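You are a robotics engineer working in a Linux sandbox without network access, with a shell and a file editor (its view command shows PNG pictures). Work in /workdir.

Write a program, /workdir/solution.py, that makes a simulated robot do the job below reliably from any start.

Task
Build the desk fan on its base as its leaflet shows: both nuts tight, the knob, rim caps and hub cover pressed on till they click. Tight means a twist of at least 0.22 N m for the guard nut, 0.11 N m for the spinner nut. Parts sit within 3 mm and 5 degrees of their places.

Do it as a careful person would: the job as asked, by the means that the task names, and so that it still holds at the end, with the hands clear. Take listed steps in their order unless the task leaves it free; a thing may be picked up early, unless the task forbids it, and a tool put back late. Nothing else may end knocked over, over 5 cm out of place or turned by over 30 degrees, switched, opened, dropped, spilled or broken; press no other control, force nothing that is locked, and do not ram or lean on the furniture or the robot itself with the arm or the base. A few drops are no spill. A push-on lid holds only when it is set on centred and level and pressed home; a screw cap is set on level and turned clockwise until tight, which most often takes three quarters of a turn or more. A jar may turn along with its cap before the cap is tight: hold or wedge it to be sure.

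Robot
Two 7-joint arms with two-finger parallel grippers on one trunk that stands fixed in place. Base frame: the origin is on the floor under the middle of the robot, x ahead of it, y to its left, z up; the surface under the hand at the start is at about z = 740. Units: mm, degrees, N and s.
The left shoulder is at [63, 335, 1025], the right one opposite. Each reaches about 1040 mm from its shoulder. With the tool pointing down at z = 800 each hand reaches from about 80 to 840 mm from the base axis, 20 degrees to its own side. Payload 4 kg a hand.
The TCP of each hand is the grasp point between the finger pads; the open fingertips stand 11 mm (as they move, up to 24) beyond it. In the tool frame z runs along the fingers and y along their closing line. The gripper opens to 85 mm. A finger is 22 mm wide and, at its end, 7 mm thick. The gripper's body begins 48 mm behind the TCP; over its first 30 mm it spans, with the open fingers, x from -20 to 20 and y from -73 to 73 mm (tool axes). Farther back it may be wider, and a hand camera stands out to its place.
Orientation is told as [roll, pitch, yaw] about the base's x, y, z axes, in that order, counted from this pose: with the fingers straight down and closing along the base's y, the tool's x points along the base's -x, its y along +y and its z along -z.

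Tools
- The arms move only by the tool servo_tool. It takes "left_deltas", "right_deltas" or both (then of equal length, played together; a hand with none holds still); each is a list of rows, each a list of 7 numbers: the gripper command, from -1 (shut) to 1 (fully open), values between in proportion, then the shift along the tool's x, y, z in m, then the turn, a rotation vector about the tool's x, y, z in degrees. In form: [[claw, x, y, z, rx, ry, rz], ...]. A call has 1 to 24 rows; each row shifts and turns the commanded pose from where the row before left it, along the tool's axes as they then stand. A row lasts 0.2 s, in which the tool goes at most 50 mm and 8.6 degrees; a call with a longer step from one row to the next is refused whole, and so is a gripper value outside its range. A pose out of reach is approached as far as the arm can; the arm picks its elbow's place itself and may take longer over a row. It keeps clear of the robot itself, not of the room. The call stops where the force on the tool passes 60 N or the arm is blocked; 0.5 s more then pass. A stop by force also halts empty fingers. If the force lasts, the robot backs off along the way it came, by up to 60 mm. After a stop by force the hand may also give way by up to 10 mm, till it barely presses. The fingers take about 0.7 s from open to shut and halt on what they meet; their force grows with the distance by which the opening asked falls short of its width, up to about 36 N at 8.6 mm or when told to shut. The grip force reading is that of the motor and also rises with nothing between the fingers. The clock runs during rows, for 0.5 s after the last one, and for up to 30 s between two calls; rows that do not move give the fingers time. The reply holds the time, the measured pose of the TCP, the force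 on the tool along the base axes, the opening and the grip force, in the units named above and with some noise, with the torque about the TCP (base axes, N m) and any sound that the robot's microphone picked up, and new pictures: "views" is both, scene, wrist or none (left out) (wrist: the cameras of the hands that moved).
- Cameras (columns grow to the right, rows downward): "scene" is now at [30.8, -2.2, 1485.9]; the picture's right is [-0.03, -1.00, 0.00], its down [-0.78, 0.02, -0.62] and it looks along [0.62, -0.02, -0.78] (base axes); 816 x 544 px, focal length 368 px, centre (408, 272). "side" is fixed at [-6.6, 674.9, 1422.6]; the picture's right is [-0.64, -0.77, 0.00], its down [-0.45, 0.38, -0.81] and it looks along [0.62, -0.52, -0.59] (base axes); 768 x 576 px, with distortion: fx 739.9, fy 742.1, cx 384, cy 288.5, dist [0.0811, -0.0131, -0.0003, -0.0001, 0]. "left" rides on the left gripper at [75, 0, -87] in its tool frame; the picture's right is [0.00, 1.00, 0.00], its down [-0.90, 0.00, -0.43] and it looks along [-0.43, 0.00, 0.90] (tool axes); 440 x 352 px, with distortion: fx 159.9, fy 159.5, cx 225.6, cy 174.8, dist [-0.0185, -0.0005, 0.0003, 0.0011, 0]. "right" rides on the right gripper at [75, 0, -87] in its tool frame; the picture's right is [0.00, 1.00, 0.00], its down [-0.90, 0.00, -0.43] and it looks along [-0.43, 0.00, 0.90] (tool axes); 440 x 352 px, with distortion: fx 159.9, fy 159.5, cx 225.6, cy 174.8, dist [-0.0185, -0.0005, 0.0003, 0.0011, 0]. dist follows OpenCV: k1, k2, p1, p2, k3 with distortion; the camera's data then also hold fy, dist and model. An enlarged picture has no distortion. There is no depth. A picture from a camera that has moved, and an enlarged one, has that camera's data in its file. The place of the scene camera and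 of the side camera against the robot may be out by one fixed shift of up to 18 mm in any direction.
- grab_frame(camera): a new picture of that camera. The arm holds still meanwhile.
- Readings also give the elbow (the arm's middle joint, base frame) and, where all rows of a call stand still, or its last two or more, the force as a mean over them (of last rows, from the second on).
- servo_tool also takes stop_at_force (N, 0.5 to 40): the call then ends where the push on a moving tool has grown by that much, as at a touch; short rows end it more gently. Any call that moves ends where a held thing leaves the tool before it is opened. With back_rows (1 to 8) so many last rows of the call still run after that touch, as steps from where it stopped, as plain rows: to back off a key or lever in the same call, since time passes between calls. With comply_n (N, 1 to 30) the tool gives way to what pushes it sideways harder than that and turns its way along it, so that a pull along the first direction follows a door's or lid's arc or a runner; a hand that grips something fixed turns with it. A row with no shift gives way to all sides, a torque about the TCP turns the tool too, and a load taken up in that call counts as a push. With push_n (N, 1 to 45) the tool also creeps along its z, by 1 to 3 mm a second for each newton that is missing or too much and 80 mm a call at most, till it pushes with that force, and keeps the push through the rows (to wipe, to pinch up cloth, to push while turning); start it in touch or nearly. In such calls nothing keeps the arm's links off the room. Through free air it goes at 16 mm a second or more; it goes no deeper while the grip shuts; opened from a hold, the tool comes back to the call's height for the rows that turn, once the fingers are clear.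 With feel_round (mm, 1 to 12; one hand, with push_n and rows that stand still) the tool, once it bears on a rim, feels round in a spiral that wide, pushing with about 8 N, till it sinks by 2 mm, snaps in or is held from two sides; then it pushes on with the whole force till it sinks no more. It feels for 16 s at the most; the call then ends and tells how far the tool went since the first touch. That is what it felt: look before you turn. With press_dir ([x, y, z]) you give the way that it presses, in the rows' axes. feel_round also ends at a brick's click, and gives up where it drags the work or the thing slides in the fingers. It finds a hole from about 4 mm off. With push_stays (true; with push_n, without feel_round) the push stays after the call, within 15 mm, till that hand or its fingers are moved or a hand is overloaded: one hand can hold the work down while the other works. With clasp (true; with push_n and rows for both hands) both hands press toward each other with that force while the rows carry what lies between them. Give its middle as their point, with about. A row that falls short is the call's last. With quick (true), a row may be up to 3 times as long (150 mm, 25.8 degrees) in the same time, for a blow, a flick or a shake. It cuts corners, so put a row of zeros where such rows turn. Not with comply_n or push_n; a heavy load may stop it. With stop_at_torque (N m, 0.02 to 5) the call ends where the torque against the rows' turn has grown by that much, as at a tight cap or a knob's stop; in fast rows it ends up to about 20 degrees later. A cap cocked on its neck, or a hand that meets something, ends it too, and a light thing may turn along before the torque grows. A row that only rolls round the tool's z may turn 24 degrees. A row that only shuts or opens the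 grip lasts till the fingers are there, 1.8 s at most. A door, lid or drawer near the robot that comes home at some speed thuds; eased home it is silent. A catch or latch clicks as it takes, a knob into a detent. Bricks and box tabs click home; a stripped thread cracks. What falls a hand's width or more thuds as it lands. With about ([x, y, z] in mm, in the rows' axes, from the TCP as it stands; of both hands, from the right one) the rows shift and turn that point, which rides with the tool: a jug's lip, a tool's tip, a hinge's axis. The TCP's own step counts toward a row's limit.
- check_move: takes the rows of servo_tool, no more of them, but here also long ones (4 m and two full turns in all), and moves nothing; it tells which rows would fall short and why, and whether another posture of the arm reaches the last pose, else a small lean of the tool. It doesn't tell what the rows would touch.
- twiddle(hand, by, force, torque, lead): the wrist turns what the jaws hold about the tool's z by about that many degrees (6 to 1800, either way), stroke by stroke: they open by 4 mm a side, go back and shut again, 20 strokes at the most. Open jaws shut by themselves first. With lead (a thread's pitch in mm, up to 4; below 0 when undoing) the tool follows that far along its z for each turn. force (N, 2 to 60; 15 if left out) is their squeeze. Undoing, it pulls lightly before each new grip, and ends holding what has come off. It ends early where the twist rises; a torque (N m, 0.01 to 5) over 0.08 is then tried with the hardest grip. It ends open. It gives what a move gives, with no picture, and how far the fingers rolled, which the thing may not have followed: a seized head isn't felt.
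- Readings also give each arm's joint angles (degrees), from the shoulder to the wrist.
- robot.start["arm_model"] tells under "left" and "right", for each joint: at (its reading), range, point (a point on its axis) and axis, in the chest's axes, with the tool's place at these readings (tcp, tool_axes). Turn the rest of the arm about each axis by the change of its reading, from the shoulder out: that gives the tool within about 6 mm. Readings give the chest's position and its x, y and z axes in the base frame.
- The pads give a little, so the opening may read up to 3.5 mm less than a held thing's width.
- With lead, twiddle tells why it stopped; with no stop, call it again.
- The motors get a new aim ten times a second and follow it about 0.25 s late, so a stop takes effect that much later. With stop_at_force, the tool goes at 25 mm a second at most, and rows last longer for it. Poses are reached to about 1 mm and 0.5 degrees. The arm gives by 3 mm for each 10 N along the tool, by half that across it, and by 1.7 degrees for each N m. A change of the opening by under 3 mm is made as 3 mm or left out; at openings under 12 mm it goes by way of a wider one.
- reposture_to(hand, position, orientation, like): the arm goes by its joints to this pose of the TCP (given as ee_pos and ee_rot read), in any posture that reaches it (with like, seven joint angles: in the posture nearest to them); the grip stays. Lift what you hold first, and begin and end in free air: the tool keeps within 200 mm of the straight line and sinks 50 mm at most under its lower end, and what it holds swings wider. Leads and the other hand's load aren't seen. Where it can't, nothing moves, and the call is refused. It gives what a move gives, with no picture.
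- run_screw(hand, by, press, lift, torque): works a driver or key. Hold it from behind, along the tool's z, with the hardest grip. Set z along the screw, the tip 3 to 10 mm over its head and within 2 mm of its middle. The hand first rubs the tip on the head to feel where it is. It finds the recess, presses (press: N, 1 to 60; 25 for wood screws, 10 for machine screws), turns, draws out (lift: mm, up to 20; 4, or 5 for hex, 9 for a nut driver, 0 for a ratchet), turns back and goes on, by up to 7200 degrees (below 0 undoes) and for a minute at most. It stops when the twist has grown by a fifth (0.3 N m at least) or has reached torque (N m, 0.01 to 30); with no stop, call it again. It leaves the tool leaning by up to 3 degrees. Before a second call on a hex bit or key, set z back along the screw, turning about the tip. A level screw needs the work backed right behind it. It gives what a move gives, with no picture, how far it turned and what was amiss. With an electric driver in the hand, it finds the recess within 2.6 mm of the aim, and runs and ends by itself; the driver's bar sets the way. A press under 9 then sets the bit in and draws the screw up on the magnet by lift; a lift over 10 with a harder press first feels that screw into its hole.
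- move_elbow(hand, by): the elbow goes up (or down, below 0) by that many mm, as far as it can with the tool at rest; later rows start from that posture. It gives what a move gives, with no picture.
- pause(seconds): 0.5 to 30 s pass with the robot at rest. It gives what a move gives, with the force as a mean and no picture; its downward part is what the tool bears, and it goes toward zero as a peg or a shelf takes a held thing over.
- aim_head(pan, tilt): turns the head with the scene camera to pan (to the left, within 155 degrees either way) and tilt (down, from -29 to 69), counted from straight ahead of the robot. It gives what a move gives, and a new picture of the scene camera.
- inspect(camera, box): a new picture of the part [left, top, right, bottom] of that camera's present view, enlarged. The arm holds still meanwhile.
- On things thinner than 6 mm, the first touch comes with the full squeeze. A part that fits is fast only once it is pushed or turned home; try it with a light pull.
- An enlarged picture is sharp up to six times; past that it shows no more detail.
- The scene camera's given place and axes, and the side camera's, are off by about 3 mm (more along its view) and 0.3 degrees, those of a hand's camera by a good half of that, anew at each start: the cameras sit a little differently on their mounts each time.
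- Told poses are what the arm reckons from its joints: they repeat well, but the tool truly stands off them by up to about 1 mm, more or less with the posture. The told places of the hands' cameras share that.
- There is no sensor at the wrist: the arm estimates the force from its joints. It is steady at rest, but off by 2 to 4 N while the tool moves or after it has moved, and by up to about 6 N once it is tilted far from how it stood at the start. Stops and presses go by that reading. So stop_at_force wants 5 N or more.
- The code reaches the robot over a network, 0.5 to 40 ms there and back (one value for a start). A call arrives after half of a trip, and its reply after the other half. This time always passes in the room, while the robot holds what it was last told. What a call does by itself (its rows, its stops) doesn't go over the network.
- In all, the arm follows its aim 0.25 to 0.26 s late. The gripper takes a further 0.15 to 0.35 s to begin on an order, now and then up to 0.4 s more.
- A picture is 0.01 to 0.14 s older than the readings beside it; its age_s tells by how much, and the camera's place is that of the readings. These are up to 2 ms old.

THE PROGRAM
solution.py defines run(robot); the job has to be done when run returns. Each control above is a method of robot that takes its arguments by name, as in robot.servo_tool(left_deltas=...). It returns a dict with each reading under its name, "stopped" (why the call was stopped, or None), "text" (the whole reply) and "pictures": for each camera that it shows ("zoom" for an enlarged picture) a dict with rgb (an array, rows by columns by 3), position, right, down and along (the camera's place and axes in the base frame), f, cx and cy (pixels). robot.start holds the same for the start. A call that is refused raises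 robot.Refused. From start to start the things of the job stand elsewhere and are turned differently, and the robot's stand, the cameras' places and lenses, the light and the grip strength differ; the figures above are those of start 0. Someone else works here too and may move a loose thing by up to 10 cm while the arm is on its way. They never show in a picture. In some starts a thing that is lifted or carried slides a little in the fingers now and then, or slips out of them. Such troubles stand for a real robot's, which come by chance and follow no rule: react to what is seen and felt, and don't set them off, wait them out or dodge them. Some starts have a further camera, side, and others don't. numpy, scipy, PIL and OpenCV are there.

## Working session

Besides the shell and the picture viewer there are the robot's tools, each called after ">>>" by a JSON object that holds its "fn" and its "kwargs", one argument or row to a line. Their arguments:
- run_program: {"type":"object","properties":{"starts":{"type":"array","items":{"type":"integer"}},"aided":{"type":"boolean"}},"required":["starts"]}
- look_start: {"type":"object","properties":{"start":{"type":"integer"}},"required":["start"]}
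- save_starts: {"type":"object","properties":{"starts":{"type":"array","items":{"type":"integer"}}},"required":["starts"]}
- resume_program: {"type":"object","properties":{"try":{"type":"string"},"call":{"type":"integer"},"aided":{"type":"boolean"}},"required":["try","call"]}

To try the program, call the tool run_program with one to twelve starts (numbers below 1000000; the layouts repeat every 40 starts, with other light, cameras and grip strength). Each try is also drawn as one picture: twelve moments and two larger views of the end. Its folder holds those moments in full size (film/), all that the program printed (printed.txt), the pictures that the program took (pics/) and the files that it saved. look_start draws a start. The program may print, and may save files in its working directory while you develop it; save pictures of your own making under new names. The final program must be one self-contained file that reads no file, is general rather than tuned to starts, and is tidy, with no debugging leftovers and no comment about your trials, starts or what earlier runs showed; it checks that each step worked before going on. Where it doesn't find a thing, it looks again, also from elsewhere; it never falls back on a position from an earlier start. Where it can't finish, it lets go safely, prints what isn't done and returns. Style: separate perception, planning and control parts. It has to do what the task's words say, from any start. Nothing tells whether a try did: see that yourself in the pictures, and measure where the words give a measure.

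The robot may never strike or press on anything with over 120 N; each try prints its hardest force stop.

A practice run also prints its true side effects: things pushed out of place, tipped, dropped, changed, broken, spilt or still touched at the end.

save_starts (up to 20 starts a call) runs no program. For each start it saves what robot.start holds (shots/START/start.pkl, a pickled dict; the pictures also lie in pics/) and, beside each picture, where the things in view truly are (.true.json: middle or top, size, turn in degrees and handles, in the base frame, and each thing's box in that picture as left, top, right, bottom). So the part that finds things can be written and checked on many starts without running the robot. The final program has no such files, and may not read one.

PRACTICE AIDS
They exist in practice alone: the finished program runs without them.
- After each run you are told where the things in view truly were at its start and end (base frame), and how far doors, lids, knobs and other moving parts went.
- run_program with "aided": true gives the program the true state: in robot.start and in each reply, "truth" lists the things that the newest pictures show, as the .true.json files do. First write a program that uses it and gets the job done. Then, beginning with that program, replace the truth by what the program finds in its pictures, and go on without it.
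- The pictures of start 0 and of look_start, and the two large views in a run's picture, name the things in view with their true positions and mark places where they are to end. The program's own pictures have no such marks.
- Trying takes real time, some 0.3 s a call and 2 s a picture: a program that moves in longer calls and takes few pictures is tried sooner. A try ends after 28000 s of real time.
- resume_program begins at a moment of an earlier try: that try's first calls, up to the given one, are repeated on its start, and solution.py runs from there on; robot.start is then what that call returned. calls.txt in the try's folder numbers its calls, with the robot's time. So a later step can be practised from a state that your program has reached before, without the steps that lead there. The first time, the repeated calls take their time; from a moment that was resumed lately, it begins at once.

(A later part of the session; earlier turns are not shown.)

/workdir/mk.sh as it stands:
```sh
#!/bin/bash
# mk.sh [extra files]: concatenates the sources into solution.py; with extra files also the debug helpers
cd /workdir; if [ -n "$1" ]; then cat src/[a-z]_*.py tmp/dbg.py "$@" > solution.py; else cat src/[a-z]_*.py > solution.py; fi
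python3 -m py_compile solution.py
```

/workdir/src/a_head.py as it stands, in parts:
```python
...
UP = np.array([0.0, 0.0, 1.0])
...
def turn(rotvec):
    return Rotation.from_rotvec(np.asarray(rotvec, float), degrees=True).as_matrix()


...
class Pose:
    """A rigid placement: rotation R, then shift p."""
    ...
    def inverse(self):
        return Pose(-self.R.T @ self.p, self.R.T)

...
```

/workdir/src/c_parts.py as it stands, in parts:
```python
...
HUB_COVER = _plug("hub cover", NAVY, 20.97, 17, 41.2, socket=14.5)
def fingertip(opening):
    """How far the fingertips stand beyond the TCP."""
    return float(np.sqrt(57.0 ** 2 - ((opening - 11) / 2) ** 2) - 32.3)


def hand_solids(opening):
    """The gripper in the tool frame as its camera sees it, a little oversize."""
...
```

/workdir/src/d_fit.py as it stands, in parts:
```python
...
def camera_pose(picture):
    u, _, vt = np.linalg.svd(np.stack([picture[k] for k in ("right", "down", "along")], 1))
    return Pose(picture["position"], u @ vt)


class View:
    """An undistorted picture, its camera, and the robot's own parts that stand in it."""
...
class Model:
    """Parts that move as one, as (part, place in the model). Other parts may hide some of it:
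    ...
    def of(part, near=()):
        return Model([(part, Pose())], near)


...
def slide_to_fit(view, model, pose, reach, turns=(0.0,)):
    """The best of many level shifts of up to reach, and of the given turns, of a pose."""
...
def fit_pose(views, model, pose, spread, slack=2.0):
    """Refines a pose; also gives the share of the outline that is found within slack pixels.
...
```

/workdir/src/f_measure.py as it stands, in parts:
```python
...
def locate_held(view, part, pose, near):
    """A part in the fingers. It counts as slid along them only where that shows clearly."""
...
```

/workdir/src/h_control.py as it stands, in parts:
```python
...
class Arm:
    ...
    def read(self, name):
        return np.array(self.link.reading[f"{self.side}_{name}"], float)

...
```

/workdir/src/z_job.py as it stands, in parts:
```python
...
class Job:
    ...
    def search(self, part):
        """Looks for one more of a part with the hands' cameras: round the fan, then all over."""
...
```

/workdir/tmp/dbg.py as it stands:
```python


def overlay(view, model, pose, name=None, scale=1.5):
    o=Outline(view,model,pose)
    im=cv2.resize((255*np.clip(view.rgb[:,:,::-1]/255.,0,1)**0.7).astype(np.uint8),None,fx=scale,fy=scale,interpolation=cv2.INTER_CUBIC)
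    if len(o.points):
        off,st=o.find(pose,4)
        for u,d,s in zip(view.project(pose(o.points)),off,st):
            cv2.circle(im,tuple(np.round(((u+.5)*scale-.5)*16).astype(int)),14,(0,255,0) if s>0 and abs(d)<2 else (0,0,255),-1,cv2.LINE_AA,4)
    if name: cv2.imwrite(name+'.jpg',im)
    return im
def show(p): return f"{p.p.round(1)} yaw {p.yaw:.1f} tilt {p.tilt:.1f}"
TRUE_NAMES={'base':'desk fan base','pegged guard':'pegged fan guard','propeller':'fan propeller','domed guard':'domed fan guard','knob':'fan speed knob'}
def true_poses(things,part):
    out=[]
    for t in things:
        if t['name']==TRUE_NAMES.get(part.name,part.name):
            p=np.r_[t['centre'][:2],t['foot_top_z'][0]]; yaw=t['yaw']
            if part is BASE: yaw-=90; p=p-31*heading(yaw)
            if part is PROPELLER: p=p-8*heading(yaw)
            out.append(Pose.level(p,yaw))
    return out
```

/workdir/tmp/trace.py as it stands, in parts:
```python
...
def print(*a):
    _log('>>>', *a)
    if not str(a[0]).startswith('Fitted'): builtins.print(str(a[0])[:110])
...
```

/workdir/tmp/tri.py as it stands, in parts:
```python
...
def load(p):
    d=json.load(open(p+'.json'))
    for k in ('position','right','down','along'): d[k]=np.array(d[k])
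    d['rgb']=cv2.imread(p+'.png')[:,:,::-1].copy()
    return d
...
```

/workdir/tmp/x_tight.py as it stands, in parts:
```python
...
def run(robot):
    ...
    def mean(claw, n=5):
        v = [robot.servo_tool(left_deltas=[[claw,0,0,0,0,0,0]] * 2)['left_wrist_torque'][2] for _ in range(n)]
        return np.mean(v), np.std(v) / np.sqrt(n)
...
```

```bash
cd /workdir; python3 - <<'E'
from PIL import Image, ImageDraw
import glob,os
fs=sorted(glob.glob('runs/063_start333/pics/*.png'))
i=[k for k,f in enumerate(fs) if f.endswith('scene.png')][-1]
sel=fs[i-4:i]+fs[i+1:i+2]+fs[-7:]
W,H=400,320
m=Image.new('RGB',(W*4,H*3))
for k,f in enumerate(sel):
    im=Image.open(f).convert('RGB').resize((W,H)); ImageDraw.Draw(im).text((4,4),f[9:],fill='yellow'); m.paste(im,((k%4)*W,(k//4)*H))
m.save('tmp/m.png')
E
```

```text
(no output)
```

View /workdir/tmp/m.png

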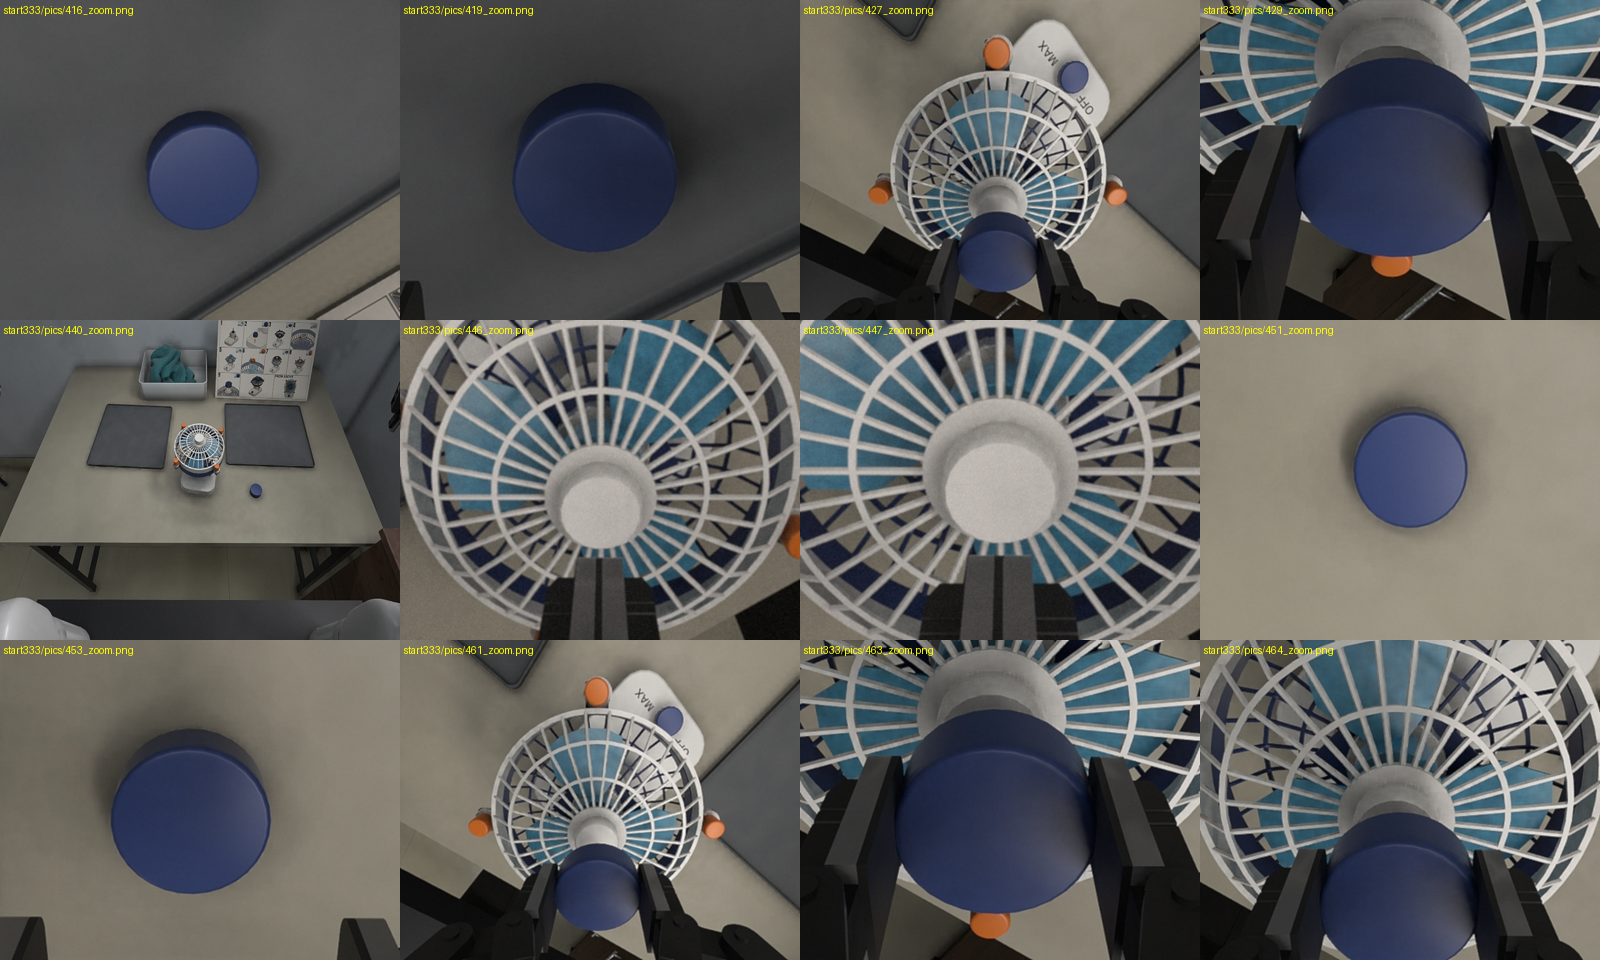

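```bash
cd /workdir && grep -h "locate_held" runs/06[01]_start*/trace.txt | grep -i hub | head -3 | cut -c1-260; echo; cat tmp/ol.py | head -40; cat runs/063_start333/pics/429_zoom.json
```

```text
[ 894.0 #430]    o089_locate_held_hub_cover [418.9  24.8 944.9] yaw -128.4 tilt 0.1 s 0.88 moved [-0.7 -0.4 -0.1] err [-0.1 -0.2 -0.1] cpu 0.0
[ 824.0 #400]    o087_locate_held_hub_cover [393.7   3.4 944.8] yaw -138.8 tilt 0.2 s 0.92 moved [-0.6  1.4  0. ] err [-1.3  0.4 -0.2] cpu 0.0
[1143.6 #528]    o120_locate_held_hub_cover [485.3  27.2 945.3] yaw -150.1 tilt 0.1 s 0.89 moved [ 0.4 -0.6 -0.1] err [1.3 0.2 0.3] cpu 0.0

"""offline loader for trace pkl files"""
import pickle,glob,sys,numpy as np,cv2
sys.path.insert(0,'/workdir/tmp')
exec(''.join(open(f).read() for f in sorted(glob.glob('/workdir/src/[a-z]_*.py')))+open('/workdir/tmp/dbg.py').read())
np.set_printoptions(suppress=True,precision=1,linewidth=200)
PARTS={q.name+t:r for q in (BASE,*SPOTTING_ORDER) for t,r in (('',q),(' lying',q.lying),(' inverted',q.inverted)) if r}
def loadv(f):
    d=pickle.load(open(f,'rb')); pic=dict(d['picture']); pic['rgb']=cv2.imdecode(d['png'],1)
    screens=[]
    for h in d['hand']:
        h=Pose(*h)
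        if 'tools' in d: k=int(np.argmin([np.linalg.norm(np.array(t)-h.p) for t in d['tools']]))
        else: k=int(h.p[1]<0)
        screens.append((hand_solids(d['widths'][k]),h)); d['side']=k; d['tool']=h
    v=View(pic,Pose(),d['gains'],screens); v.pose=Pose(*d['pose']); d['view']=v
    if 'members' in d:
        d['near']=[(PARTS[n],Pose(p,R)) for n,p,R in d['near']]
        d['model']=Model([(PARTS[n],Pose(p,R)) for n,p,R in d['members']],d['near'],[(PARTS[n],Pose(p,R)) for n,p,R in d.get('maybe',[])]); d['start']=Pose(*d['start']); d['fit']=Pose(*d['fit']); d['part']=d['model'].members[0][0]
    return d
{"position": [587.5, 52.7, 1050.8], "right": [0.6004, -0.7998, -0.0016], "down": [-0.6822, -0.5131, 0.5208], "along": [-0.4173, -0.3116, -0.8537], "f": 678.9, "cx": 216.5, "cy": 80.2, "age_s": 0.016}
```

```bash
cd /workdir && grep -h "locate_held" runs/0[4-6]*_start*/trace.txt | python3 -c "
import sys,re,collections,numpy as np
d=collections.defaultdict(list)
for l in sys.stdin:
    m=re.search(r'locate_held_(\w+).* s ([\d.]+)',l)
    if m: d[m[1]].append(float(m[2]))
for k,v in d.items():
    v=np.sort(v); print(k,len(v),'lowest',v[:6],'median',np.median(v))
"
cat > tmp/hc.py <<'E'
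exec(open('/workdir/tmp/ol.py').read())
import json
from PIL import Image
def pic(f):
    d=json.load(open(f+'.json')); d['rgb']=np.array(Image.open(f+'.png').convert('RGB')); return d
in_tool=Pose((75,0,-87),np.array([[0,1,0],[-0.903,0,-0.43],[-0.43,0,0.903]]).T)
for n in (429,463):
    p=pic(f'/workdir/runs/063_start333/pics/{n}_zoom'); tool=camera_pose(p)@in_tool.inverse()
    v=View(p,Pose(),np.ones(3),[(hand_solids(41.2),tool)])
    exp=Pose(tool((0,0,2.5+fingertip(41.2))))
    a,s=locate_held(v,HUB_COVER,exp,[]); print(n,'held',a.p-exp.p,a.tilt,s)
    m=Model.of(HUB_COVER)
    best=max((fit_pose([v],m,slide_to_fit(v,m,Pose(exp.p+UP*dz,turn(tool.R[:,1]*t)),8),(4,4,4,5,5,.02)) for dz in(-6,-3,0,3) for t in(-15,-8,0,8,15)),key=lambda f:f[1])
    print(n,'free',(best[0].p-exp.p)@tool.R,best[0].tilt,best[1])
E
python3 tmp/hc.py
```

```text
knob 64 lowest [0.69 0.71 0.8  0.81 0.82 0.84] median 0.97
pegged_guard 100 lowest [0.84 0.84 0.84 0.84 0.85 0.85] median 0.95
guard_nut 82 lowest [0.69 0.7  0.72 0.72 0.72 0.73] median 0.77
propeller 86 lowest [0.63 0.69 0.69 0.7  0.7  0.71] median 0.84
spinner_nut 63 lowest [0.69 0.74 0.79 0.8  0.85 0.86] median 0.98
domed_guard 74 lowest [0.58 0.71 0.72 0.72 0.72 0.74] median 0.77
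rim_cap 246 lowest [0.55 0.58 0.58 0.58 0.69 0.72] median 1.0
hub_cover 62 lowest [0.5  0.52 0.72 0.73 0.76 0.77] median 0.9
429 held [8.3 4.6 0. ] 0.0007014959869098547 0.2112676056338028
429 free [ 2.3 -0.2  7.4] 2.078838962192568 0.8805970149253731
463 held [ 0.2  0.3 -0.1] 0.0025290186310648645 0.6068376068376068
463 free [-0.9 -0.2  1.5] 1.12917670615727 0.907563025210084
```

```bash
cd /workdir
cmp solution.py bak/solution_062.py && echo same
```

```text
same
```

>>> {"fn": "run_program", "kwargs": {
  "starts": [344,345,346,347,348,349]
}}

```text
start 344: the program ran to its end; ended at 825 s after 400 calls; force stops 0; side effects: none; picture: runs/064_start344/film.png
truly, at the start (base frame, mm): desk fan base middle [671.0, -86.0, 818.0], turned -87.0 degrees; pegged fan guard middle [691.0, 135.0, 770.0], turned -90.0 degrees; fan propeller middle [451.0, -230.0, 753.0], turned -151.0 degrees; domed fan guard middle [716.0, -458.0, 767.0], turned 175.0 degrees; guard nut middle [746.0, 275.0, 750.0], turned -90.0 degrees; spinner nut middle [676.0, 275.0, 751.0], turned -90.0 degrees; rim cap middle [559.0, 220.0, 751.0], turned -90.0 degrees; rim cap middle [559.0, 170.0, 751.0], turned -90.0 degrees; rim cap middle [559.0, 120.0, 751.0], turned -90.0 degrees; rim cap middle [559.0, 70.0, 751.0], turned -90.0 degrees; hub cover middle [770.0, -273.0, 752.0], turned 139.0 degrees; fan speed knob middle [517.0, 367.0, 748.0], turned 154.0 degrees; fan nuts tray middle [661.0, 175.0, 745.0], turned -90.0 degrees; fan blade tray middle [661.0, -384.0, 745.0], turned -92.0 degrees
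truly, at the end (base frame, mm): desk fan base middle [382.0, -47.0, 818.0], turned -87.0 degrees; pegged fan guard middle [413.0, -45.0, 866.0], turned -86.0 degrees; fan propeller middle [407.0, -50.0, 874.0], turned -135.0 degrees; domed fan guard middle [413.0, -45.0, 899.0], turned -86.0 degrees; guard nut middle [413.0, -45.0, 851.0], turned -134.0 degrees; spinner nut middle [413.0, -45.0, 895.0], turned -123.0 degrees; rim cap middle [345.0, 14.0, 890.0], turned -110.0 degrees; rim cap middle [472.0, 22.0, 890.0], turned -22.0 degrees; rim cap middle [480.0, -105.0, 890.0], turned -114.0 degrees; rim cap middle [353.0, -113.0, 890.0], turned 153.0 degrees; hub cover middle [413.0, -45.0, 919.0], turned 30.0 degrees; fan speed knob middle [308.0, -51.0, 776.0], turned 111.0 degrees; stock card middle [140.0, -717.0, 851.0], turned -176.0 degrees; fan blade tray middle [661.0, -384.0, 745.0], turned -92.0 degrees
Fitted the knob.
Fitted the pegged guard.
Fitted the guard nut.
Fitted the propeller.
Fitted the spinner nut.
Fitted the domed guard.
Fitted the rim cap.
Fitted the rim cap.
Fitted the rim cap.
Fitted the rim cap.
Fitted the hub cover.

start 345: the program ran to its end; ended at 840 s after 416 calls; force stops 0; side effects: none; picture: runs/064_start345/film.png
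truly, at the start (base frame, mm): desk fan base middle [572.0, 44.0, 818.0], turned -89.0 degrees; pegged fan guard middle [608.0, 278.0, 770.0], turned -85.0 degrees; fan propeller middle [532.0, -195.0, 757.0], turned -85.0 degrees; domed fan guard middle [642.0, -335.0, 767.0], turned -85.0 degrees; guard nut middle [651.0, 422.0, 750.0], turned -85.0 degrees; spinner nut middle [581.0, 416.0, 751.0], turned -85.0 degrees; rim cap middle [469.0, 352.0, 751.0], turned -85.0 degrees; rim cap middle [473.0, 302.0, 751.0], turned -85.0 degrees; rim cap middle [477.0, 252.0, 751.0], turned -85.0 degrees; rim cap middle [481.0, 202.0, 751.0], turned -85.0 degrees; hub cover middle [506.0, -420.0, 752.0], turned -120.0 degrees; fan speed knob middle [471.0, 425.0, 752.0], turned 19.0 degrees; fan nuts tray middle [574.0, 315.0, 745.0], turned -85.0 degrees; fan blade tray middle [593.0, -267.0, 745.0], turned -85.0 degrees
truly, at the end (base frame, mm): desk fan base middle [492.0, 13.0, 818.0], turned -89.0 degrees; pegged fan guard middle [523.0, 14.0, 866.0], turned -88.0 degrees; fan propeller middle [525.0, 7.0, 874.0], turned -69.0 degrees; domed fan guard middle [523.0, 14.0, 899.0], turned -88.0 degrees; guard nut middle [523.0, 14.0, 851.0], turned -116.0 degrees; spinner nut middle [523.0, 14.0, 895.0], turned -119.0 degrees; rim cap middle [457.0, 75.0, 890.0], turned -33.0 degrees; rim cap middle [584.0, 80.0, 890.0], turned -37.0 degrees; rim cap middle [589.0, -47.0, 890.0], turned -125.0 degrees; rim cap middle [462.0, -52.0, 890.0], turned 143.0 degrees; hub cover middle [523.0, 14.0, 919.0], turned -20.0 degrees; fan speed knob middle [418.0, 12.0, 776.0], turned -105.0 degrees; stock card middle [90.0, -617.0, 851.0], turned -176.0 degrees; fan nuts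 tray middle [574.0, 315.0, 745.0], turned -85.0 degrees
Fitted the knob.
Fitted the pegged guard.
Fitted the guard nut.
Fitted the propeller.
Fitted the spinner nut.
Fitted the domed guard.
Fitted the rim cap.
Fitted the rim cap.
Fitted the rim cap.
Trouble: the fingers did not get the rim cap.
Fitted the rim cap.
Fitted the hub cover.

start 346: the program ran to its end; ended at 816 s after 396 calls; force stops 0; side effects: none; picture: runs/064_start346/film.png
truly, at the start (base frame, mm): desk fan base middle [625.0, 24.0, 818.0], turned -94.0 degrees; pegged fan guard middle [682.0, 223.0, 770.0], turned -89.0 degrees; fan propeller middle [603.0, -187.0, 757.0], turned -92.0 degrees; domed fan guard middle [696.0, -339.0, 767.0], turned -92.0 degrees; guard nut middle [735.0, 364.0, 750.0], turned -89.0 degrees; spinner nut middle [665.0, 363.0, 751.0], turned -89.0 degrees; rim cap middle [549.0, 306.0, 751.0], turned -89.0 degrees; rim cap middle [550.0, 256.0, 751.0], turned -89.0 degrees; rim cap middle [551.0, 206.0, 751.0], turned -89.0 degrees; rim cap middle [552.0, 156.0, 751.0], turned -89.0 degrees; hub cover middle [561.0, -390.0, 752.0], turned -27.0 degrees; fan speed knob middle [552.0, 472.0, 748.0], turned 19.0 degrees; fan nuts tray middle [652.0, 263.0, 745.0], turned -89.0 degrees; fan blade tray middle [655.0, -266.0, 745.0], turned -92.0 degrees
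truly, at the end (base frame, mm): desk fan base middle [436.0, -14.0, 818.0], turned -94.0 degrees; pegged fan guard middle [467.0, -16.0, 866.0], turned -93.0 degrees; fan propeller middle [470.0, -23.0, 874.0], turned -70.0 degrees; domed fan guard middle [466.0, -16.0, 899.0], turned -93.0 degrees; guard nut middle [467.0, -16.0, 851.0], turned -127.0 degrees; spinner nut middle [467.0, -16.0, 895.0], turned -124.0 degrees; rim cap middle [407.0, 51.0, 890.0], turned -126.0 degrees; rim cap middle [534.0, 44.0, 890.0], turned -43.0 degrees; rim cap middle [526.0, -83.0, 890.0], turned -120.0 degrees; rim cap middle [399.0, -76.0, 890.0], turned 148.0 degrees; hub cover middle [466.0, -16.0, 919.0], turned 13.0 degrees; fan speed knob middle [362.0, -9.0, 776.0], turned -44.0 degrees; stock card middle [140.0, -617.0, 851.0], turned -176.0 degrees
Fitted the knob.
Fitted the pegged guard.
Fitted the guard nut.
Fitted the propeller.
Fitted the spinner nut.
Fitted the domed guard.
Fitted the rim cap.
Fitted the rim cap.
Fitted the rim cap.
Fitted the rim cap.
Fitted the hub cover.

start 347: the program ran to its end; ended at 961 s after 476 calls; force stops 0; side effects: none; picture: runs/064_start347/film.png
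truly, at the start (base frame, mm): desk fan base middle [685.0, -79.0, 818.0], turned -98.0 degrees; pegged fan guard middle [711.0, 131.0, 770.0], turned -88.0 degrees; fan propeller middle [658.0, -295.0, 757.0], turned -92.0 degrees; domed fan guard middle [751.0, -447.0, 767.0], turned -92.0 degrees; guard nut middle [762.0, 272.0, 750.0], turned -88.0 degrees; spinner nut middle [692.0, 270.0, 751.0], turned -88.0 degrees; rim cap middle [577.0, 212.0, 751.0], turned -88.0 degrees; rim cap middle [578.0, 162.0, 751.0], turned -88.0 degrees; rim cap middle [579.0, 112.0, 751.0], turned -88.0 degrees; rim cap middle [581.0, 62.0, 751.0], turned -88.0 degrees; hub cover middle [591.0, -424.0, 752.0], turned -41.0 degrees; fan speed knob middle [633.0, 376.0, 748.0], turned 63.0 degrees; fan nuts tray middle [680.0, 170.0, 745.0], turned -88.0 degrees; fan blade tray middle [711.0, -374.0, 745.0], turned -92.0 degrees
truly, at the end (base frame, mm): desk fan base middle [434.0, -79.0, 818.0], turned -98.0 degrees; pegged fan guard middle [465.0, -84.0, 866.0], turned -98.0 degrees; fan propeller middle [469.0, -91.0, 874.0], turned -62.0 degrees; domed fan guard middle [465.0, -84.0, 899.0], turned -8.0 degrees; guard nut middle [465.0, -84.0, 851.0], turned -139.0 degrees; spinner nut middle [465.0, -84.0, 895.0], turned -133.0 degrees; rim cap middle [411.0, -12.0, 890.0], turned -132.0 degrees; rim cap middle [537.0, -29.0, 890.0], turned -37.0 degrees; rim cap middle [520.0, -156.0, 890.0], turned -124.0 degrees; rim cap middle [394.0, -139.0, 890.0], turned 160.0 degrees; hub cover middle [465.0, -84.0, 919.0], turned 5.0 degrees; fan speed knob middle [361.0, -69.0, 776.0], turned 13.0 degrees; stock card middle [190.0, -717.0, 851.0], turned -176.0 degrees
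Fitted the knob.
Trouble: the pegged guard is not on its seat.
Trouble: the pegged guard is not where it was.
Fitted the pegged guard.
Fitted the guard nut.
Fitted the propeller.
Fitted the spinner nut.
Fitted the domed guard.
Fitted the rim cap.
Fitted the rim cap.
Fitted the rim cap.
Fitted the rim cap.
Fitted the hub cover.

start 348: the program ran to its end; ended at 821 s after 402 calls; force stops 0; side effects: none; picture: runs/064_start348/film.png
truly, at the start (base frame, mm): desk fan base middle [575.0, 78.0, 818.0], turned -99.0 degrees; pegged fan guard middle [641.0, 285.0, 770.0], turned -90.0 degrees; fan propeller middle [555.0, -125.0, 757.0], turned -93.0 degrees; domed fan guard middle [646.0, -278.0, 767.0], turned -93.0 degrees; guard nut middle [696.0, 425.0, 750.0], turned -90.0 degrees; spinner nut middle [626.0, 425.0, 751.0], turned -90.0 degrees; rim cap middle [509.0, 370.0, 751.0], turned -90.0 degrees; rim cap middle [509.0, 320.0, 751.0], turned -90.0 degrees; rim cap middle [509.0, 270.0, 751.0], turned -90.0 degrees; rim cap middle [509.0, 220.0, 751.0], turned -90.0 degrees; hub cover middle [497.0, -344.0, 752.0], turned 30.0 degrees; fan speed knob middle [501.0, 532.0, 748.0], turned 94.0 degrees; fan nuts tray middle [611.0, 325.0, 745.0], turned -90.0 degrees; fan blade tray middle [607.0, -204.0, 745.0], turned -93.0 degrees
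truly, at the end (base frame, mm): desk fan base middle [408.0, 51.0, 818.0], turned -99.0 degrees; pegged fan guard middle [438.0, 46.0, 866.0], turned -99.0 degrees; fan propeller middle [440.0, 39.0, 874.0], turned -76.0 degrees; domed fan guard middle [437.0, 46.0, 899.0], turned -99.0 degrees; guard nut middle [438.0, 46.0, 851.0], turned -146.0 degrees; spinner nut middle [438.0, 46.0, 895.0], turned -138.0 degrees; rim cap middle [385.0, 119.0, 890.0], turned -156.0 degrees; rim cap middle [510.0, 99.0, 890.0], turned -63.0 degrees; rim cap middle [491.0, -26.0, 890.0], turned -139.0 degrees; rim cap middle [365.0, -7.0, 890.0], turned -42.0 degrees; hub cover middle [437.0, 46.0, 919.0], turned -3.0 degrees; fan speed knob middle [335.0, 62.0, 776.0], turned 37.0 degrees; stock card middle [90.0, -567.0, 851.0], turned -176.0 degrees; fan nuts tray middle [611.0, 325.0, 745.0], turned -90.0 degrees
Fitted the knob.
Fitted the pegged guard.
Fitted the guard nut.
Fitted the propeller.
Fitted the spinner nut.
Fitted the domed guard.
Fitted the rim cap.
Fitted the rim cap.
Fitted the rim cap.
Fitted the rim cap.
Fitted the hub cover.

start 349: the program ran to its end; ended at 817 s after 409 calls; force stops 0; side effects: none; picture: runs/064_start349/film.png
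truly, at the start (base frame, mm): desk fan base middle [741.0, -26.0, 818.0], turned -91.0 degrees; pegged fan guard middle [725.0, 177.0, 770.0], turned -90.0 degrees; fan propeller middle [521.0, -214.0, 756.0], turned -73.0 degrees; domed fan guard middle [733.0, -402.0, 767.0], turned -89.0 degrees; guard nut middle [780.0, 317.0, 750.0], turned -90.0 degrees; spinner nut middle [710.0, 317.0, 751.0], turned -90.0 degrees; rim cap middle [593.0, 262.0, 751.0], turned -90.0 degrees; rim cap middle [593.0, 212.0, 751.0], turned -90.0 degrees; rim cap middle [593.0, 162.0, 751.0], turned -90.0 degrees; rim cap middle [593.0, 112.0, 751.0], turned -90.0 degrees; hub cover middle [767.0, -214.0, 752.0], turned 14.0 degrees; fan speed knob middle [576.0, 413.0, 748.0], turned 15.0 degrees; fan nuts tray middle [695.0, 217.0, 745.0], turned -90.0 degrees
truly, at the end (base frame, mm): desk fan base middle [434.0, -25.0, 818.0], turned -90.0 degrees; pegged fan guard middle [465.0, -24.0, 866.0], turned -90.0 degrees; fan propeller middle [468.0, -32.0, 874.0], turned -70.0 degrees; domed fan guard middle [466.0, -24.0, 899.0], turned 0.0 degrees; guard nut middle [465.0, -25.0, 851.0], turned -131.0 degrees; spinner nut middle [465.0, -25.0, 895.0], turned -151.0 degrees; rim cap middle [402.0, 39.0, 890.0], turned -135.0 degrees; rim cap middle [529.0, 39.0, 890.0], turned -32.0 degrees; rim cap middle [529.0, -88.0, 890.0], turned -114.0 degrees; rim cap middle [402.0, -88.0, 890.0], turned 155.0 degrees; hub cover middle [466.0, -24.0, 919.0], turned 57.0 degrees; fan speed knob middle [360.0, -25.0, 776.0], turned -40.0 degrees; stock card middle [190.0, -667.0, 851.0], turned -176.0 degrees
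Fitted the knob.
Fitted the pegged guard.
Fitted the guard nut.
Fitted the propeller.
Fitted the spinner nut.
Fitted the domed guard.
Fitted the rim cap.
Fitted the rim cap.
Fitted the rim cap.
Fitted the rim cap.
Fitted the hub cover.
```

```bash
cd /workdir && python3 - <<'E'
from PIL import Image, ImageDraw
import glob,os
fs=sorted(glob.glob('runs/064_start347/pics/*.png'))
sc=[k for k,f in enumerate(fs) if f.endswith('scene.png')]
i=sc[2]; j=sc[3]
sel=fs[i-5:i]+[f for f in fs[i+1:j+12] if 'scene' not in f]
print(len(sel),[os.path.basename(f) for f in sel])
sel=sel[:20]
W,H=320,256
m=Image.new('RGB',(W*5,H*4))
for k,f in enumerate(sel):
    im=Image.open(f).convert('RGB').resize((W,H)); ImageDraw.Draw(im).text((4,4),f[-12:],fill='yellow'); m.paste(im,((k%5)*W,(k//5)*H))
m.save('tmp/m.png')
E
sed -n '88,150p' runs/064_start347/calls.txt | tr '\n' ';' | sed 's/servo_tool/S/g; s/inspect/I/g'
```

```text
24 ['109_zoom.png', '111_zoom.png', '121_zoom.png', '122_zoom.png', '136_zoom.png', '142_zoom.png', '143_zoom.png', '145_zoom.png', '147_zoom.png', '149_zoom.png', '152_zoom.png', '168_zoom.png', '171_zoom.png', '178_zoom.png', '179_zoom.png', '181_zoom.png', '183_zoom.png', '186_zoom.png', '188_zoom.png', '196_zoom.png', '197_zoom.png', '205_zoom.png', '209_zoom.png', '212_zoom.png']
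88 132.6 s I;89 136.5 s S;90 136.5 s I;91 138.0 s S;92 141.3 s S;93 142.6 s S;94 144.3 s S;95 145.8 s S;96 148.6 s S;97 149.5 s S;98 149.5 s I;99 149.6 s I;100 151.1 s S;101 152.6 s S;102 157.9 s S;103 159.1 s S;104 160.2 s S;105 176.9 s S;106 177.6 s S;107 179.6 s S;108 182.3 s S;109 183.2 s S;110 184.3 s S;111 184.3 s I;112 185.4 s S;113 188.8 s S;114 189.5 s S;115 190.5 s aim_head;116 190.6 s I;117 190.8 s I;118 194.5 s S;119 194.5 s I;120 195.5 s S;121 195.5 s I;122 198.0 s S;123 198.0 s I;124 207.5 s S;125 207.5 s I;126 215.1 s S;127 218.4 s S;128 219.5 s S;129 221.2 s S;130 222.7 s S;131 225.8 s S;132 229.3 s S;133 232.3 s S;134 233.4 s S;135 234.9 s S;136 236.4 s S;137 238.0 s S;138 238.9 s S;139 238.9 s I;140 241.2 s S;141 244.5 s S;142 244.5 s I;143 252.0 s S;144 252.7 s S;145 256.1 s S;146 258.3 s S;147 259.3 s aim_head;148 259.4 s I;149 259.6 s I;150 263.6 s S;
```

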